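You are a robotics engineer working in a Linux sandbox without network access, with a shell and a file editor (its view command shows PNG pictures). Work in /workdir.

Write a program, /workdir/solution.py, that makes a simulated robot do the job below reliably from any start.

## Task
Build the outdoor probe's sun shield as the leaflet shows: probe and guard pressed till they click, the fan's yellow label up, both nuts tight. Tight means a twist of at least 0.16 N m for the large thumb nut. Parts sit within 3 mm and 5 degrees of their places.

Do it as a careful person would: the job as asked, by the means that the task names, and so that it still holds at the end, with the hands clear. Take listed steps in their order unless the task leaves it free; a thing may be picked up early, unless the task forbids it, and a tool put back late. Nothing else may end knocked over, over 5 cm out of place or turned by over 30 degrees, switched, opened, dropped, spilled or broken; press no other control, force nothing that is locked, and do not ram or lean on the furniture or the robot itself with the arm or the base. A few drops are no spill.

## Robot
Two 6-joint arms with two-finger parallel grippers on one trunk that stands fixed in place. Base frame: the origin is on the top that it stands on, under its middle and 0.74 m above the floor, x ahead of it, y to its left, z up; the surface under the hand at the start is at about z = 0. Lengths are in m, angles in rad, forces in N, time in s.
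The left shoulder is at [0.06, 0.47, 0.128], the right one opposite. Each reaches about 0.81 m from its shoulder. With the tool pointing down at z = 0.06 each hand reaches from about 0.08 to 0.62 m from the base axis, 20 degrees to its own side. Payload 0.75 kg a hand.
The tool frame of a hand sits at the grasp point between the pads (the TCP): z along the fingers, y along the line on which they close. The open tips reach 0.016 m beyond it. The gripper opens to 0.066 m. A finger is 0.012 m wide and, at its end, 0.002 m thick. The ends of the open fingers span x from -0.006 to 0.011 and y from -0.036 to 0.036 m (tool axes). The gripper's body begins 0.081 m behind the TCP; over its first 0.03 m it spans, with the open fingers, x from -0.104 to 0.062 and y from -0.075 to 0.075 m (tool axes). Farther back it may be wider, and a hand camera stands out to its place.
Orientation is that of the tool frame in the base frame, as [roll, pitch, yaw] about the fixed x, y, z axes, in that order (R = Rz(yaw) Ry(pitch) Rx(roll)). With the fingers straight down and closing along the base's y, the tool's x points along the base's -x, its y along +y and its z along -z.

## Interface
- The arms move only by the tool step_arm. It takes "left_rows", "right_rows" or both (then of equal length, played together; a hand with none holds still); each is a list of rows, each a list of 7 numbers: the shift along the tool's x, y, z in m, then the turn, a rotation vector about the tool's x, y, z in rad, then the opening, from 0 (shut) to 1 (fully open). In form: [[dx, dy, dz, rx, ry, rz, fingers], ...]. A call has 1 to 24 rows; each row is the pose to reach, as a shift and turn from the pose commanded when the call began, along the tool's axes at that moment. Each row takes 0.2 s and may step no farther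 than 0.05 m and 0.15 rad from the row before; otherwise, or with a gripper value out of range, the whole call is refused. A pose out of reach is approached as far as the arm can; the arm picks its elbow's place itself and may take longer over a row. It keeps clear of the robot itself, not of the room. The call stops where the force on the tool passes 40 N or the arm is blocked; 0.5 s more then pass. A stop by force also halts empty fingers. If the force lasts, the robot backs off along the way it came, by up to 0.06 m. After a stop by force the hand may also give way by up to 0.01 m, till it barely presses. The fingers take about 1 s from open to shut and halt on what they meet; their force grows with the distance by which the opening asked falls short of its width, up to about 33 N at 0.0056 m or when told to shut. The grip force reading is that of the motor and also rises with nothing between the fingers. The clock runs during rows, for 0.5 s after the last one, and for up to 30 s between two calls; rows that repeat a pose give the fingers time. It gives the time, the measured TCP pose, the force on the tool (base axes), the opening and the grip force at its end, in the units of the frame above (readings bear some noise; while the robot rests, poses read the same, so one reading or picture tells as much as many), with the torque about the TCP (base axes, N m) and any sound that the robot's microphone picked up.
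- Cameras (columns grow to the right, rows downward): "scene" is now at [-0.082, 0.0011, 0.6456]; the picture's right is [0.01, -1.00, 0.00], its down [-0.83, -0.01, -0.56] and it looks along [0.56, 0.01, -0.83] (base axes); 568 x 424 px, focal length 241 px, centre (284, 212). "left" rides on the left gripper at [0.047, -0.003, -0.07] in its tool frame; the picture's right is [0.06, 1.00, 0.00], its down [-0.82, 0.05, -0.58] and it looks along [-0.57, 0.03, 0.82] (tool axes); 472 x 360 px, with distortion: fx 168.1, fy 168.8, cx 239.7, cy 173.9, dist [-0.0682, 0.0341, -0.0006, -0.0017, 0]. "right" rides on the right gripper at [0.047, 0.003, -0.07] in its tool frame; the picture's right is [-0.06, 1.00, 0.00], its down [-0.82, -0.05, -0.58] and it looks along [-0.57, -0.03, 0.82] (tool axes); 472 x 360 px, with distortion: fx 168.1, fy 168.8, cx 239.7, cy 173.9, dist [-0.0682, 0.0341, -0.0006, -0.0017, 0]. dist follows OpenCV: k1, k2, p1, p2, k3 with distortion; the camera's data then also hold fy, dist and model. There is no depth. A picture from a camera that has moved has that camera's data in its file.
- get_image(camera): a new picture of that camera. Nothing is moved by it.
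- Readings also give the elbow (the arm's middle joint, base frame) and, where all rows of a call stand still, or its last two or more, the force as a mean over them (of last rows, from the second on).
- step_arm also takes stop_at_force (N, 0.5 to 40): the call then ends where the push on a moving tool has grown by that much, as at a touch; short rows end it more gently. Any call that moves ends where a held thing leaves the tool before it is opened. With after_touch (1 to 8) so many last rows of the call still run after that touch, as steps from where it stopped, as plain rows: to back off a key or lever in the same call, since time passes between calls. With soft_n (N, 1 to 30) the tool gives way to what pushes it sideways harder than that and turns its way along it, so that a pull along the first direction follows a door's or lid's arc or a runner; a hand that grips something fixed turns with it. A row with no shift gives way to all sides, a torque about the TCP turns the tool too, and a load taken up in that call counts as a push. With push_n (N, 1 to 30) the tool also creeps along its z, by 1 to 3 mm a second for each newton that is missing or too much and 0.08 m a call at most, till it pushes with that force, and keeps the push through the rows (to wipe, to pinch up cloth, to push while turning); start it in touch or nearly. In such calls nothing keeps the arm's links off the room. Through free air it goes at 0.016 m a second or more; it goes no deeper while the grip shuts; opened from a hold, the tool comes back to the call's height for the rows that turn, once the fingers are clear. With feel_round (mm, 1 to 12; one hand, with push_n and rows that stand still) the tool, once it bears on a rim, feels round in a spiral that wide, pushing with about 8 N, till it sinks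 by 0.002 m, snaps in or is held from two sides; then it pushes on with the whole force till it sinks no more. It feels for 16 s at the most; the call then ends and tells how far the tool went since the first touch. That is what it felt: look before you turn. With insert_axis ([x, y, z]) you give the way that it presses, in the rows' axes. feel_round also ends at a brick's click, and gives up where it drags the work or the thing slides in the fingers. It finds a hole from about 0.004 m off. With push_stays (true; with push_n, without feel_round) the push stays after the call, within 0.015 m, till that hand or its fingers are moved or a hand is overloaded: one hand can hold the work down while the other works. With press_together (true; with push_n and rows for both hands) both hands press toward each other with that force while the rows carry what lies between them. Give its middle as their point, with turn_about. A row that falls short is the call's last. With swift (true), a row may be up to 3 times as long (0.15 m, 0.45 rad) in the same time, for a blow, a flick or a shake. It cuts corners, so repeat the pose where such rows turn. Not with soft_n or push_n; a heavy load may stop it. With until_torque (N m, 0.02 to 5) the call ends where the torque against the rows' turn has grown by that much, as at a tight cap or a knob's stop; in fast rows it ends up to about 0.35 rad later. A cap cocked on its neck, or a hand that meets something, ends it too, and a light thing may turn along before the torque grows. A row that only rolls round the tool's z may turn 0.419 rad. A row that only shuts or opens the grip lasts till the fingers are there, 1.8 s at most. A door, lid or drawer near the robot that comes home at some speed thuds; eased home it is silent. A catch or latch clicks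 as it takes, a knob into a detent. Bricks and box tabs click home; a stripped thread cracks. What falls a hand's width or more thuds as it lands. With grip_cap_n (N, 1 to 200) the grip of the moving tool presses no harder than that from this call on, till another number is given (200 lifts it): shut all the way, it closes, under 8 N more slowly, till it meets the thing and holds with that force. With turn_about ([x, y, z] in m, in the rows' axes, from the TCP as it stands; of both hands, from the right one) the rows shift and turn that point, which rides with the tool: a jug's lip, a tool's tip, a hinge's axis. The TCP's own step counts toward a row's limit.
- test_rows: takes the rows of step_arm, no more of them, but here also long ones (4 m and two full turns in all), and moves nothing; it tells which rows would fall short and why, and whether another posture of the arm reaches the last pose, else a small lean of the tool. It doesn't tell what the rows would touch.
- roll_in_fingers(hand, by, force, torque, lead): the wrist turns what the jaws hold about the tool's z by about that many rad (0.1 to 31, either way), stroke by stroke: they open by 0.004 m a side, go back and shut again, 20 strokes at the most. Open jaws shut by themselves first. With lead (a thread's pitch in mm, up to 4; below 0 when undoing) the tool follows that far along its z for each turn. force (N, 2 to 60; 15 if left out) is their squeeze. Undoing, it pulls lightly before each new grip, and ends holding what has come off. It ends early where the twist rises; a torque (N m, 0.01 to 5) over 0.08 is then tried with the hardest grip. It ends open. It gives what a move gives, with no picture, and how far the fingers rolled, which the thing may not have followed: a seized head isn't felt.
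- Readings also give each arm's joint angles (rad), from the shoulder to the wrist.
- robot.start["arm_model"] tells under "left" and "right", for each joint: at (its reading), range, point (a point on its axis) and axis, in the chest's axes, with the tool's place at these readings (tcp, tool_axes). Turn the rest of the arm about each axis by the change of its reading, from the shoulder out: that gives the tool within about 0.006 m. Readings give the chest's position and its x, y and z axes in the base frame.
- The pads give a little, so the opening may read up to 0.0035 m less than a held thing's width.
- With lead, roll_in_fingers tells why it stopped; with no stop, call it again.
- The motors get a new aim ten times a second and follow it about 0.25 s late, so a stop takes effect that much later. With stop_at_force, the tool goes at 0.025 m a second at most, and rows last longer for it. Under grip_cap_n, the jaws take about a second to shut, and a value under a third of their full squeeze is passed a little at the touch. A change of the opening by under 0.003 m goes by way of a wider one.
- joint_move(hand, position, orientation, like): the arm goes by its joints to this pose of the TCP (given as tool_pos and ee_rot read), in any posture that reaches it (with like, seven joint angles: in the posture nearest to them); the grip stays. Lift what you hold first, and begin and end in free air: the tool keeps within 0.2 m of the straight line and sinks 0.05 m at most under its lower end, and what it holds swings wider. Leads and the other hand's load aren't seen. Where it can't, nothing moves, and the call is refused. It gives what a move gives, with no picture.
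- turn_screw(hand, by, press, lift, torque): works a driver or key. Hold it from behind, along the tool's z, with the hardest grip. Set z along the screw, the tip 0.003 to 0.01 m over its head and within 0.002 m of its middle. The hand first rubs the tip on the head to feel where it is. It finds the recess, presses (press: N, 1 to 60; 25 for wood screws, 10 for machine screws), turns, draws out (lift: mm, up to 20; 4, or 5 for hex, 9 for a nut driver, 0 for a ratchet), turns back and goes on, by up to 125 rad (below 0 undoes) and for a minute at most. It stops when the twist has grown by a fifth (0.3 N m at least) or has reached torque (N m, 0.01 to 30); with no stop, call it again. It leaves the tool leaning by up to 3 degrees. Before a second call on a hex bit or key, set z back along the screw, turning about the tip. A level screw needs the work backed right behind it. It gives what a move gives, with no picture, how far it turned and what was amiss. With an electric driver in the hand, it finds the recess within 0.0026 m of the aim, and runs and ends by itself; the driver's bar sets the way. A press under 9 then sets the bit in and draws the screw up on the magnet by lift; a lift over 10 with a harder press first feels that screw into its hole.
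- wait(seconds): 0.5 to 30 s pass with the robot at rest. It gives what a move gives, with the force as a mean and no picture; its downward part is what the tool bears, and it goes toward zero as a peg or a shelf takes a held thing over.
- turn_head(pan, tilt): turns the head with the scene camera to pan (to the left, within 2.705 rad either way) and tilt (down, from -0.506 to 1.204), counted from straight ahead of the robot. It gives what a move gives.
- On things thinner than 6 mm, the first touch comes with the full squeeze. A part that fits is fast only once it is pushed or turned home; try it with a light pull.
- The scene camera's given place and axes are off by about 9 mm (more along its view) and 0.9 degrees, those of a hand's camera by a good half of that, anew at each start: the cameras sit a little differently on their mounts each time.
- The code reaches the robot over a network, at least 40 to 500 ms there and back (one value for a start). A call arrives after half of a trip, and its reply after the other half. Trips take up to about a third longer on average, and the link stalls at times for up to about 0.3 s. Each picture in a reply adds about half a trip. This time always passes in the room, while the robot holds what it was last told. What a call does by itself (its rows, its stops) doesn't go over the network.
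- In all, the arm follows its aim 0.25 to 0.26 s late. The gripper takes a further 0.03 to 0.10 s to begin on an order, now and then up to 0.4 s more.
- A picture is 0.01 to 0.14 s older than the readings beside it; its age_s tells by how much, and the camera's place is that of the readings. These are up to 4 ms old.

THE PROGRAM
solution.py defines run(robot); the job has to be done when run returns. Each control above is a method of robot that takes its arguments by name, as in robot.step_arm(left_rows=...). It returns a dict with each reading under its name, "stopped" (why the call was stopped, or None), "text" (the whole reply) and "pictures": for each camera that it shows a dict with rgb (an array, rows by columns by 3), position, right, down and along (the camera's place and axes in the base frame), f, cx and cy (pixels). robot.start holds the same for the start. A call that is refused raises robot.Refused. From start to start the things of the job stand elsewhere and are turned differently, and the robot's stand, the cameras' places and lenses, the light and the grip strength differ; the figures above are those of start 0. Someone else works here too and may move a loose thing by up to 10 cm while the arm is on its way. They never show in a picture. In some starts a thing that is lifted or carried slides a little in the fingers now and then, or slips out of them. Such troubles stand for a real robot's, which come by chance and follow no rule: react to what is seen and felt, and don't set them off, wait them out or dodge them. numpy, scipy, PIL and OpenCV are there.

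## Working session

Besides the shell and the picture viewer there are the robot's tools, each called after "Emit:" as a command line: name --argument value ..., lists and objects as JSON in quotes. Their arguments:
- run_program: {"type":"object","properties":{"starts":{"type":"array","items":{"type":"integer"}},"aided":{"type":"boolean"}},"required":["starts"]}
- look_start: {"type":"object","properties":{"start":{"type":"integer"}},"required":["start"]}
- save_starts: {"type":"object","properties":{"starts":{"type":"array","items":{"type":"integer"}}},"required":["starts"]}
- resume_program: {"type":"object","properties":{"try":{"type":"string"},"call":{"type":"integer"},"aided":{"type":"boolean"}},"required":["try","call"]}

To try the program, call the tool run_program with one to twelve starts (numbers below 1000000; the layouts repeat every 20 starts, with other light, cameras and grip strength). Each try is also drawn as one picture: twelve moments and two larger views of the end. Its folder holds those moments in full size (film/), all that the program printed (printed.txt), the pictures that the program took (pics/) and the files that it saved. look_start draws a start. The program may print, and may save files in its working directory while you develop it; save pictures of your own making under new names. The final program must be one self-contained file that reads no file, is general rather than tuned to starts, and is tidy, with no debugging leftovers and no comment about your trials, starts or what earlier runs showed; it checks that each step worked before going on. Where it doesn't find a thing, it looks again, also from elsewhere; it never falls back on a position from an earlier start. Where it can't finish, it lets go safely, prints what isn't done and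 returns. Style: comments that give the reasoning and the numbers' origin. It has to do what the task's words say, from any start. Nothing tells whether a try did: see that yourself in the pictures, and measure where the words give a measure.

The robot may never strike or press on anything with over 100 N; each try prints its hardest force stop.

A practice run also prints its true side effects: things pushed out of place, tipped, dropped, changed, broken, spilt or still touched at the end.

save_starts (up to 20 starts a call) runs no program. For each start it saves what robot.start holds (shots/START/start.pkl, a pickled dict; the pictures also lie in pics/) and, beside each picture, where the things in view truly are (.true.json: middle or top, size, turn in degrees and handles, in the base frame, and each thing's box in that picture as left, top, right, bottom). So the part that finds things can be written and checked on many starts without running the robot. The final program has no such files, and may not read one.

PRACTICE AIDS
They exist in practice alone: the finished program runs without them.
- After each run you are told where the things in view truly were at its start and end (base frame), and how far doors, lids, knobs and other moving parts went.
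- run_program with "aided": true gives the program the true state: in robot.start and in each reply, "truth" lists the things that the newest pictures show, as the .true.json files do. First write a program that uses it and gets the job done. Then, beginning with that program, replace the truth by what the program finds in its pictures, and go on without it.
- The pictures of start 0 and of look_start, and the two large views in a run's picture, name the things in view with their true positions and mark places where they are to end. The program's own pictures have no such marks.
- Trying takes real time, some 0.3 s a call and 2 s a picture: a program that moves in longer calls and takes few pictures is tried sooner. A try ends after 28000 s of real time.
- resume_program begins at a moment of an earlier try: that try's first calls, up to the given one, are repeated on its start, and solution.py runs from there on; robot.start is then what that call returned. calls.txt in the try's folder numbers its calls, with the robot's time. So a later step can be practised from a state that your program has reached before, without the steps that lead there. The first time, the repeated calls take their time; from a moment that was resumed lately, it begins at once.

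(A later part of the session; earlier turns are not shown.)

Emit:
run_program --starts '[0]' --aided true

```text
start 0: the program ran to its end; ended at 20 s after 17 calls; force stops 0; side effects: none; picture: runs/003_start0/film.png
truly, at the start (base frame, m): shield foot middle [0.367, 0.107, 0.073], turned -90.0 degrees; louvre ring middle [0.269, 0.362, 0.012], turned 20.0 degrees; short spacer middle [0.4, -0.283, 0.013], turned 159.0 degrees; short spacer middle [0.276, -0.041, 0.013], turned -76.0 degrees; louvre ring middle [0.231, 0.134, 0.007], turned 90.0 degrees; short spacer middle [0.34, -0.149, 0.013], turned -76.0 degrees; louvre ring middle [0.409, 0.444, 0.012], turned -85.0 degrees; short spacer middle [0.422, 0.004, 0.008], turned -77.0 degrees; short spacer middle [0.458, -0.261, 0.013], turned -53.0 degrees; fan deck middle [0.421, 0.305, 0.017], turned -85.0 degrees; small fan middle [0.485, 0.096, 0.01], turned 47.0 degrees; shield roof middle [0.432, -0.083, 0.019], turned -90.0 degrees; long spacer middle [0.37, -0.304, 0.019], turned 140.0 degrees; long spacer middle [0.373, -0.187, 0.024], turned 149.0 degrees; long probe middle [0.178, -0.209, 0.022], turned -161.0 degrees; sintered probe guard middle [0.233, 0.224, 0.018], turned 169.0 degrees
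truly, at the end (base frame, m): shield foot middle [0.367, 0.107, 0.073], turned -90.0 degrees; louvre ring middle [0.269, 0.362, 0.012], turned 20.0 degrees; short spacer middle [0.4, -0.283, 0.013], turned 159.0 degrees; short spacer middle [0.276, -0.041, 0.013], turned -76.0 degrees; louvre ring middle [0.231, 0.134, 0.007], turned 90.0 degrees; short spacer middle [0.34, -0.149, 0.013], turned -76.0 degrees; short spacer middle [0.163, 0.02, 0.008], turned 165.0 degrees; louvre ring middle [0.409, 0.444, 0.012], turned -85.0 degrees; short spacer middle [0.422, 0.004, 0.008], turned -77.0 degrees; short spacer middle [0.458, -0.261, 0.013], turned -53.0 degrees; fan deck middle [0.421, 0.305, 0.017], turned -85.0 degrees; small fan middle [0.485, 0.096, 0.01], turned 47.0 degrees; shield roof middle [0.432, -0.083, 0.019], turned -90.0 degrees; long spacer middle [0.37, -0.304, 0.019], turned 140.0 degrees; long spacer middle [0.373, -0.187, 0.024], turned 149.0 degrees; long probe middle [0.178, -0.209, 0.022], turned -161.0 degrees
an, tilt: [0.014, 0.979]
['stopped', 'text', 'time_s', 'left_tool_pos', 'left_ee_rot', 'left_ft_force', 'left_ft_torque', 'left_opening', 'left_grip_force', 'left_joint angles', 'left_elbow', 'right_tool_pos', 'right_ee_rot', 'right_ft_force', 'right_ft_torque', 'right_opening', 'right_grip_force', 'right_joint angles', 'right_elbow', "left joints allow a turn about the tool's z of", 'chest position', 'chest axes', 'head pan, tilt', 'truth', 'pictures'] []
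taken 0.8697509765625
cmd [0.3  0.35 0.3 ] [3.14159265 0.         3.14159265]
time_s: 17.7
left_tool_pos: [0.3022, 0.3495, 0.2943]
left_ee_rot: [3.133, -0.003, 3.138]
left_ft_force: [0.4, -0.3, -2.3]
left_ft_torque: [0.01, -0.04, 0.01]
left_opening: 0.066
left_grip_force: 0.1
left_joint angles: [0.466, -0.267, 0.0, 1.634, -0.005, 1.784, 0.461]
left_elbow: [0.0409, 0.48, 0.433]
right_tool_pos: [0.2491, -0.3008, 0.3002]
right_ee_rot: [3.136, 0.0, 3.138]
right_ft_force: [1.8, 1.9, 0.5]
right_ft_torque: [-0.01, -0.04, -0.01]
right_opening: 0.066
right_grip_force: 0.1
right_joint angles: [0.728, -0.323, 0.0, 1.663, 0.005, 1.798, 0.731]
right_elbow: [0.0309, -0.496, 0.4309]
left joints allow a turn about the tool's z of: [3.491, -2.443]
chest position: [0.0001, 0.0, 0.1278]
chest axes: [[1.0, 0.0, 0.0], [0.0, 1.0, 0.0], [0.0, 0.0, 1.0]]
head pan, tilt: [0.014, 0.979]
['stopped', 'text', 'time_s', 'left_tool_pos', 'left_ee_rot', 'left_ft_force', 'left_ft_torque', 'left_opening', 'left_grip_force', 'left_joint angles', 'left_elbow', 'right_tool_pos', 'right_ee_rot', 'right_ft_force', 'right_ft_torque', 'right_opening', 'right_grip_force', 'right_joint angles', 'right_elbow', "left joints allow a turn about the tool's z of", 'chest position', 'chest axes', 'head pan, tilt', 'truth', 'pictures'] []
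time_s: 19.1
left_tool_pos: [0.3014, 0.3494, 0.295]
left_ee_rot: [3.136, -0.007, 3.138]
left_ft_force: [-0.3, -0.4, -1.7]
left_ft_torque: [0.02, -0.11, -0.02]
left_opening: 0.066
left_grip_force: 0.0
left_joint angles: [0.464, -0.269, 0.0, 1.632, -0.002, 1.787, 0.459]
left_elbow: [0.04, 0.48, 0.4329]
right_tool_pos: [0.2491, -0.3009, 0.3002]
right_ee_rot: [3.136, 0.0, 3.138]
right_ft_force: [1.1, 0.5, 0.8]
right_ft_torque: [0.03, -0.06, 0.0]
right_opening: 0.066
right_grip_force: 0.0
right_joint angles: [0.728, -0.323, 0.0, 1.663, 0.005, 1.798, 0.731]
right_elbow: [0.0309, -0.496, 0.4309]
chest position: [0.0001, 0.0, 0.1278]
chest axes: [[1.0, 0.0, 0.0], [0.0, 1.0, 0.0], [0.0, 0.0, 1.0]]
head pan, tilt: [0.202, 0.698]
```

```bash
cd /workdir; ls -R runs/003_start0; cat runs/003_start0/calls.txt; grep -v "^right\|^chest\|^\['st" runs/003_start0/printed.txt | head -70; cat runs/003_start0/pics/*left.json | head -c 1500
```

```text
runs/003_start0:
calls.txt
film
film.png
pics
printed.txt
solution.py

runs/003_start0/film:
00_0s.png
01_0s.png
02_6s.png
03_6s.png
04_11s.png
05_11s.png
06_18s.png
07_18s.png
08_19s.png
09_19s.png
10_20s.png
11_20s.png

runs/003_start0/pics:
000_left.json
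000_left.png
000_right.json
000_right.png
000_scene.json
000_scene.png
005_left.json
005_left.png
007_left.json
007_left.png
009_left.json
009_left.png
012_left.json
012_left.png
014_left.json
014_left.png
016_left.json
016_left.png
020_scene.json
020_scene.png
1 2.3 s step_arm
2 3.5 s step_arm
3 5.9 s step_arm
4 6.1 s get_image
5 7.8 s step_arm
6 8.1 s get_image
7 9.6 s step_arm
8 9.8 s get_image
9 11.1 s step_arm
10 11.3 s get_image
11 13.1 s step_arm
12 13.3 s get_image
13 14.9 s step_arm
14 15.2 s get_image
15 17.7 s step_arm
16 19.1 s turn_head
17 19.3 s get_image
/workdir/runs/003_start0 2
cmd [ 0.25 -0.3   0.3 ] [3.14159265 0.         3.14159265]
time_s: 2.3
left_tool_pos: [0.3752, 0.2966, 0.2178]
left_ee_rot: [3.135, -0.012, 3.138]
left_ft_force: [0.5, 0.0, 0.0]
left_ft_torque: [0.03, 0.1, 0.03]
left_opening: 0.066
left_grip_force: 0.0
left_joint angles: [0.503, 0.012, 0.0, 1.592, 0.0, 1.553, 0.499]
left_elbow: [0.115, 0.4401, 0.427]
head pan, tilt: [0.014, 0.979]
cmd [0.35 0.3  0.28] [3.14159265 0.         3.14159265]
time_s: 3.5
left_tool_pos: [0.3515, 0.2998, 0.2732]
left_ee_rot: [3.135, -0.012, 3.14]
left_ft_force: [-0.3, -0.4, -2.8]
left_ft_torque: [-0.01, -0.05, 0.01]
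left_opening: 0.066
left_grip_force: 0.0
left_joint angles: [0.529, -0.052, 0.0, 1.482, 0.0, 1.728, 0.527]
left_elbow: [0.098, 0.4479, 0.4311]
left joints allow a turn about the tool's z of: [3.491, -2.443]
head pan, tilt: [0.014, 0.979]
cmd [0.52 0.28 0.26] [3.14159265 1.         3.14159265]
time_s: 5.9
left_tool_pos: [0.5206, 0.2793, 0.2652]
left_ee_rot: [-3.121, 1.007, -3.126]
left_ft_force: [-0.2, 0.1, 2.5]
left_ft_torque: [0.0, 0.05, 0.03]
left_opening: 0.066
left_grip_force: 0.1
left_joint angles: [0.576, -0.021, 0.0, 1.784, -0.86, 0.642, 1.093]
left_elbow: [0.1049, 0.4412, 0.4292]
left joints allow a turn about the tool's z of: [4.014, -1.92]
head pan, tilt: [0.014, 0.979]
taken 1.3398888111114502
cmd [0.52 0.16 0.26] [3.14159265 1.         3.14159265]
time_s: 7.8
left_tool_pos: [0.5166, 0.1605, 0.2597]
left_ee_rot: [3.136, 0.997, 3.135]
left_ft_force: [-3.8, 3.5, -1.3]
left_ft_torque: [-0.1, 0.01, -0.04]
left_opening: 0.066
left_grip_force: 0.0
left_joint angles: [0.819, 0.227, 0.0, 1.473, -0.922, 0.878, 1.222]
left_elbow: [0.1461, 0.3779, 0.407]
left joints allow a turn about the tool's z of: [4.189, -1.745]
head pan, tilt: [0.014, 0.979]
taken 0.8594403266906738
cmd [0.52 0.04 0.26] [3.14159265 1.         3.14159265]
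time_s: 9.6
left_tool_pos: [0.5174, 0.0397, 0.2593]
left_ee_rot: [3.128, 1.002, 3.126]
left_ft_force: [-3.8, 5.1, -1.7]
left_ft_torque: [-0.01, -0.03, 0.0]
left_opening: 0.066
left_grip_force: 0.1
left_joint angles: [0.979, 0.606, 0.0, 0.88, -0.88, 1.136, 1.138]
left_elbow: [0.1821, 0.2881, 0.3411]
left joints allow a turn about the tool's z of: [4.189, -1.92]
head pan, tilt: [0.014, 0.979]
taken 0.7833907604217529
cmd [0.52 0.04 0.2 ] [3.14159265 1.         3.14159265]
time_s: 11.1
left_tool_pos: [0.5188, 0.04, 0.2005]
left_ee_rot: [3.14, 1.0, 3.14]
left_ft_force: [1.2, -2.3, 0.8]
left_ft_torque: [0.03, 0.04, 0.07]
left_opening: 0.066
{"position": [0.3288, 0.2918, 0.288], "right": [-0.0579, 0.9983, 0.0069], "down": [0.8242, 0.0439, 0.5647], "along": [0.5634, 0.0384, -0.8252], "f": 168.1, "cx": 239.7, "cy": 173.9, "fy": 168.8, "dist": [-0.0682, 0.0341, -0.0006, -0.0017, 0], "model": "radial", "age_s": 0.088}{"position": [0.4364, 0.2748, 0.262], "right": [-0.0312, 0.9978, -0.0594], "down": [-0.0497, 0.0577, 0.9971], "along": [0.9983, 0.034, 0.0478], "f": 168.1, "cx": 239.7, "cy": 173.9, "fy": 168.8, "dist": [-0.0682, 0.0341, -0.0006, -0.0017, 0], "model": "radial", "age_s": 0.089}{"position": [0.4328, 0.1559, 0.2587], "right": [-0.0315, 0.9983, -0.0491], "down": [-0.0406, 0.0479, 0.9981], "along": [0.9987, 0.0334, 0.039], "f": 168.1, "cx": 239.7, "cy": 173.9, "fy": 168.8, "dist": [-0.0682, 0.0341, -0.0006, -0.0017, 0], "model": "radial", "age_s": 0.081}{"position": [0.4335, 0.0352, 0.2578], "right": [-0.031, 0.9985, -0.0458], "down": [-0.0453, 0.0444, 0.998], "along": [0.9985, 0.0329, 0.0439], "f": 168.1, "cx": 239.7, "cy": 173.9, "fy": 168.8, "dist": [-0.0682, 0.0341, -0.0006, -0.0017, 0], "model": "radial", "age_s": 0.089}{"position": [0.4343, 0.0355, 0.1975], "right":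 [-0.0323, 0.9984, -0.0478], "down": [-0.0433, 0.0465, 0.998], "along": [0.9986, 0.0342, 0.0417], "f": 168.1, "cx": 239.7, "cy": 173.9, "fy": 168.8, "dist": [-0.0682, 0.0341, -0.0006, -0.0017, 0], "model": "radial", "age_s": 0.095}{"position": [0.4378, 0.1548, 0.1918], "right": [-0.0382, 0.9987, -0.0355], "down": [-0.0307, 0.0343, 0.999], "al
```

View /workdir/runs/003_start0/film.png

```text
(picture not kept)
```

```bash
cd /workdir; cat > tools/mont.py <<'E'
import sys,cv2,numpy as np,os
# mont.py out cols scale rot files...
out,cols,s,rot=sys.argv[1],int(sys.argv[2]),float(sys.argv[3]),int(sys.argv[4])
ims=[]
crop=os.environ.get('CROP')
for f in sys.argv[5:]:
    im=cv2.imread(f)
    if crop:
        x0,y0,x1,y1=map(int,crop.split(',')); im=im[y0:y1,x0:x1]
    if os.environ.get('GAMMA'): im=(255*(im/255.)**float(os.environ['GAMMA'])).astype(np.uint8)
    if rot: im=cv2.rotate(im,cv2.ROTATE_180)
    im=cv2.resize(im,None,fx=s,fy=s,interpolation=cv2.INTER_CUBIC)
    cv2.putText(im,'/'.join([f.split('/')[-3][:12] if f.count('/')>1 else '',os.path.basename(f)[:-4]]),(3,12),0,0.42,(0,0,255),1)
    ims.append(im)
h=max(i.shape[0] for i in ims); w=max(i.shape[1] for i in ims)
rows=(len(ims)+cols-1)//cols
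M=np.zeros((rows*h,cols*w,3),np.uint8)
for k,i in enumerate(ims): M[k//cols*h:k//cols*h+i.shape[0],k%cols*w:k%cols*w+i.shape[1]]=i
cv2.imwrite(out,M)
E
P=runs/003_start0/pics; python3 tools/mont.py v/a.png 2 1.6 1 $P/005_left.png $P/007_left.png $P/009_left.png $P/012_left.png $P/014_left.png $P/016_left.png
```

```text
(no output)
```

View /workdir/v/a.png

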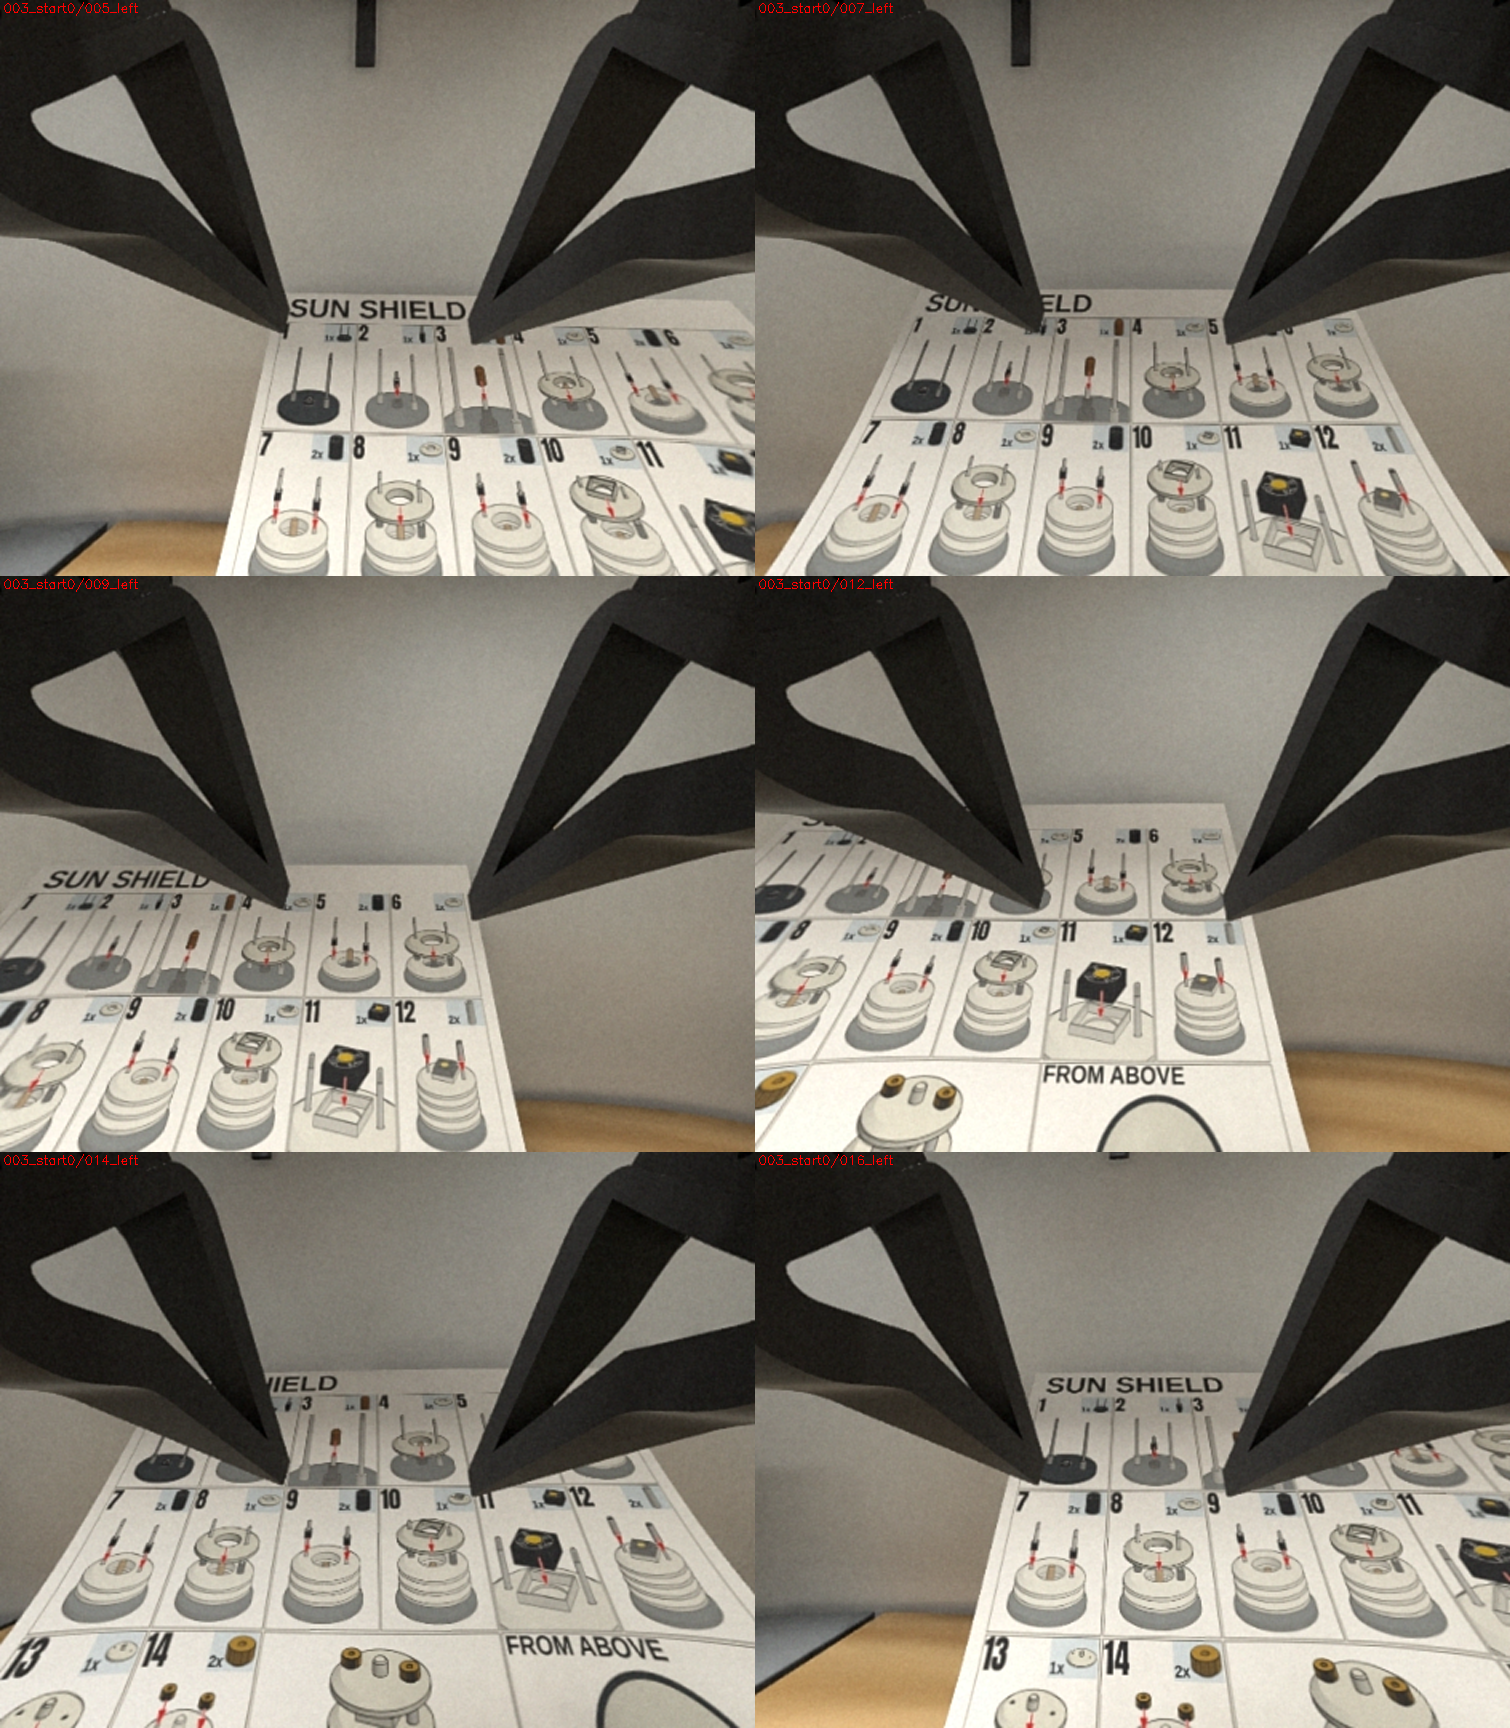

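```bash
cd /workdir; cat > dev/base0.py <<'E'
import numpy as np, os, time, pickle
from scipy.spatial.transform import Rotation as Rot
np.set_printoptions(precision=4,suppress=True,linewidth=200)
def R_of(rpy): return Rot.from_euler('xyz', rpy).as_matrix()
DOWN=np.diag([-1.,1,-1])
def Rz(a): return Rot.from_euler('z',a).as_matrix()
def Ry(a): return Rot.from_euler('y',a).as_matrix()
def Rx(a): return Rot.from_euler('x',a).as_matrix()
LOG=[]
def save(): pickle.dump(LOG,open('log.pkl','wb'))
class Arm:
    def __init__(s,robot,side):
        s.r=robot; s.side=side; s.last=robot.start
        s.p=np.array(robot.start[side+'_tool_pos']); s.R=R_of(robot.start[side+'_ee_rot']); s.g=1.0
    def go(s,p=None,R=None,g=None,v=0.04,hold=0,**kw):
        R=s.R if R is None else R
        p=s.p if p is None else p
        if g is not None: s.g=g
        d=s.R.T@(np.array(p)-s.p); w=Rot.from_matrix(s.R.T@R).as_rotvec()
        n=int(max(1,np.ceil(np.linalg.norm(d)/v),np.ceil(np.linalg.norm(w)/0.14)))
        if n+hold>24:
            s.go((s.p+p)/2,s.R@Rot.from_rotvec(w/2).as_matrix(),v=v); return s.go(p,R,v=v,hold=hold,**kw)
        rows=[[*(d*k/n),*(w*k/n),s.g] for k in range(1,n+1)]
        rows+=rows[-1:]*hold
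        o=s.r.step_arm(**{s.side+'_rows':[list(map(float,r)) for r in rows]},**kw)
        s.p=np.array(p,float); s.R=R; s.last=o
        if o['stopped']: print('STOP',o['text'])
        LOG.append(dict(kind='move',side=s.side,p=s.p,R=s.R,g=s.g,o=o))
        return o
    @property
    def pos(s): return np.array(s.last[s.side+'_tool_pos'])
    @property
    def rot(s): return R_of(s.last[s.side+'_ee_rot'])
    def pic(s,tag=''):
        o=s.r.get_image(camera=s.side)
        LOG.append(dict(kind='pic',side=s.side,tag=tag,pic=o['pictures'][s.side],read=s.last,p=s.p,R=s.R,truth=o.get('truth'),keys=list(o.keys())))
        return o
E
cat dev/base0.py > solution.py; cat >> solution.py <<'E'
def run(robot):
    LOG.append(dict(kind='start',o=robot.start))
    L=Arm(robot,'left'); R=Arm(robot,'right')
    L.go([0.3,0.35,0.25],DOWN)
    def view(A,tag,c,z,yaw=0,back=0.0,lean=0):
        Rr=Rz(yaw)@Ry(-lean)@DOWN
        p=np.array([c[0],c[1],z])-back*np.array([np.cos(yaw),np.sin(yaw),0])
        A.go(p,Rr,hold=2); A.pic(tag)
    def up(A,z=0.2): A.go([A.p[0],A.p[1],z])
    for tag,c,h in [('probe',(0.178,-0.209),0.043),('long',(0.373,-0.187),0.043),('short',(0.276,-0.041),0.021),('roof',(0.432,-0.083),0.034),('nut',(0.24,0.04),0.014)]:
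        view(R,tag,c,0.12,0.3)
        view(R,tag,c,h+0.03,0.3)
        view(R,tag,c,0.04 if tag!='roof' else 0.055,0.3,0.0,0.4)
        up(R,0.12)
    up(R,0.2)
    view(R,'fan',(0.485,0.096),0.2,1.57)
    view(R,'fan',(0.485,0.096),0.11,1.57)
    view(R,'fan',(0.485,0.096),0.08,1.57)
    up(R,0.2)
    view(R,'foot',(0.367,0.107),0.2,1.57)
    view(R,'foot',(0.367,0.107),0.19,0.7)
    view(R,'foot',(0.367,0.107),0.19,0)
    view(R,'foot',(0.367,0.065),0.18,0)
    view(R,'foot',(0.367,0.107),0.19,0,0.08,0.5)
    view(R,'foot',(0.367,0.107),0.12,0,0.06,0.7)
    view(R,'foot',(0.367,0.107),0.06,0,0.06,0.7)
    up(R,0.2)
    R.go([0.25,-0.1,0.2],DOWN)
    for tag,c,h in [('guard',(0.233,0.224),0.03),('ring',(0.269,0.362),0.019),('deck',(0.421,0.305),0.029)]:
        view(L,tag,c,0.12,-0.3)
        view(L,tag,c,h+0.035,-0.3)
        view(L,tag,c,0.05,-0.3,0.0 if tag=='guard' else 0.05,0.5)
        up(L,0.12)
    up(L,0.25)
    L.go([0.25,0.08,0.27],Rz(-1.57)@Ry(-1.0)@DOWN,hold=2); L.pic('other')
    R.go(R=Rz(0.8)@DOWN,hold=2); L.pic('other')
    R.go(R=Rz(1.57)@DOWN,hold=2); L.pic('other')
    L.go([0.25,-0.02,0.22],hold=2); L.pic('other')
    R.go(g=0,hold=2); L.pic('other'); R.pic('shut')
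    R.go(R=DOWN,hold=2); L.pic('other')
    save()
E
```

```text
(no output)
```

Emit:
run_program --starts '[0]' --aided true

```text
start 0: the program ran to its end; ended at 110 s after 95 calls; force stops 0; side effects: none; picture: runs/004_start0/film.png
truly, at the start (base frame, m): shield foot middle [0.367, 0.107, 0.073], turned -90.0 degrees; louvre ring middle [0.269, 0.362, 0.012], turned 20.0 degrees; short spacer middle [0.4, -0.283, 0.013], turned 159.0 degrees; short spacer middle [0.276, -0.041, 0.013], turned -76.0 degrees; louvre ring middle [0.231, 0.134, 0.007], turned 90.0 degrees; short spacer middle [0.34, -0.149, 0.013], turned -76.0 degrees; louvre ring middle [0.409, 0.444, 0.012], turned -85.0 degrees; short spacer middle [0.422, 0.004, 0.008], turned -77.0 degrees; short spacer middle [0.458, -0.261, 0.013], turned -53.0 degrees; fan deck middle [0.421, 0.305, 0.017], turned -85.0 degrees; small fan middle [0.485, 0.096, 0.01], turned 47.0 degrees; shield roof middle [0.432, -0.083, 0.019], turned -90.0 degrees; long spacer middle [0.37, -0.304, 0.019], turned 140.0 degrees; long spacer middle [0.373, -0.187, 0.024], turned 149.0 degrees; long probe middle [0.178, -0.209, 0.022], turned -161.0 degrees; sintered probe guard middle [0.233, 0.224, 0.018], turned 169.0 degrees
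truly, at the end (base frame, m): shield foot middle [0.367, 0.107, 0.073], turned -90.0 degrees; louvre ring middle [0.269, 0.362, 0.012], turned 20.0 degrees; short spacer middle [0.4, -0.283, 0.013], turned 159.0 degrees; louvre ring middle [0.231, 0.134, 0.007], turned 90.0 degrees; short spacer middle [0.34, -0.149, 0.013], turned -76.0 degrees; short spacer middle [0.163, 0.02, 0.008], turned 165.0 degrees; louvre ring middle [0.409, 0.444, 0.012], turned -85.0 degrees; short spacer middle [0.458, -0.261, 0.013], turned -53.0 degrees; fan deck middle [0.421, 0.305, 0.017], turned -85.0 degrees; small fan middle [0.485, 0.096, 0.01], turned 47.0 degrees; shield roof middle [0.432, -0.083, 0.019], turned -90.0 degrees; long spacer middle [0.37, -0.304, 0.019], turned 140.0 degrees; long spacer middle [0.373, -0.187, 0.024], turned 149.0 degrees; long probe middle [0.178, -0.209, 0.022], turned -161.0 degrees; sintered probe guard middle [0.233, 0.224, 0.018], turned 169.0 degrees; large thumb nut middle [0.098, -0.157, 0.007], turned 95.0 degrees
```

```bash
cd /workdir; ls runs; cat runs/004*/printed.txt | head; ls runs/004*/pics/*.png | xargs -n1 basename | tr '\n' ' '; python3 -c "
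import pickle,glob
L=pickle.load(open(glob.glob('runs/004*/log.pkl')[0],'rb'))
p=[l for l in L if l['kind']=='pic']
print(p[13]['keys']); print(str(p[13]['truth'])[:1500])
"
```

```text
002_start1
003_start0
004_start0
000_left.png 000_right.png 000_scene.png 003_right.png 006_right.png 008_right.png 012_right.png 014_right.png 016_right.png 020_right.png 022_right.png 025_right.png 028_right.png 031_right.png 033_right.png 037_right.png 039_right.png 041_right.png 046_right.png 048_right.png 051_right.png 054_right.png 057_right.png 059_right.png 061_right.png 064_right.png 066_right.png 068_right.png 073_left.png 075_left.png 078_left.png 081_left.png 084_left.png 086_left.png 090_left.png 092_left.png 094_left.png 099_left.png 102_left.png 104_left.png 106_left.png 109_left.png 110_right.png 113_left.png ['stopped', 'text', 'taken', 'truth', 'pictures']
[{'name': 'shield foot', 'centre': [0.367, 0.107, 0.073], 'size': [0.13, 0.13, 0.146], 'yaw': -90.0, 'tilt': 0, 'foot_top_z': [0.0, 0.146]}, {'name': 'louvre ring', 'centre': [0.269, 0.362, 0.012], 'size': [0.12, 0.117, 0.014], 'yaw': 20.0, 'tilt': 0, 'foot_top_z': [0.005, 0.019]}, {'name': 'short spacer', 'centre': [0.276, -0.041, 0.013], 'size': [0.013, 0.013, 0.016], 'yaw': -76.0, 'tilt': 0, 'foot_top_z': [0.005, 0.021]}, {'name': 'louvre ring', 'centre': [0.231, 0.134, 0.007], 'size': [0.12, 0.117, 0.014], 'yaw': 90.0, 'tilt': 0, 'foot_top_z': [0.0, 0.014]}, {'name': 'short spacer', 'centre': [0.34, -0.149, 0.013], 'size': [0.013, 0.013, 0.016], 'yaw': -76.0, 'tilt': 0, 'foot_top_z': [0.005, 0.021]}, {'name': 'louvre ring', 'centre': [0.409, 0.444, 0.012], 'size': [0.12, 0.117, 0.014], 'yaw': -85.0, 'tilt': 0, 'foot_top_z': [0.005, 0.019]}, {'name': 'short spacer', 'centre': [0.422, 0.004, 0.008], 'size': [0.013,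 0.013, 0.016], 'yaw': -77.0, 'tilt': 0, 'foot_top_z': [0.0, 0.016]}, {'name': 'fan deck', 'centre': [0.421, 0.305, 0.017], 'size': [0.12, 0.117, 0.024], 'yaw': -85.0, 'tilt': 0, 'foot_top_z': [0.005, 0.029]}, {'name': 'small fan', 'centre': [0.485, 0.096, 0.01], 'size': [0.04, 0.04, 0.02], 'yaw': 47.0, 'tilt': 0, 'foot_top_z': [0.0, 0.02]}, {'name': 'shield roof', 'centre': [0.432, -0.083, 0.019], 'size': [0.12, 0.117, 0.028], 'yaw': -90.0, 'tilt': 0, 'foot_top_z': [0.005, 0.034]}, {'name': 'long spacer', 'centre': [0.37, -0.304, 0.019], 'size': [0.013, 0.013, 0.
```

```bash
cd /workdir; P=runs/004_start0/pics; CROP=130,20,350,220 python3 tools/mont.py v/a.png 4 1.8 1 $P/{006,008,014,016,022,025,031,033,039,041,048,051}_right.png $P/{075,078,092,094}_left.png;  python3 tools/mont.py v/b.png 2 1.7 1 $P/{059,061,066,068}_right.png $P/{084,086}_left.png; GAMMA=0.6 python3 tools/mont.py v/c.png 3 1.1 1 $P/{099,104,106,109,113}_left.png $P/110_right.png
```

```text
(no output)
```

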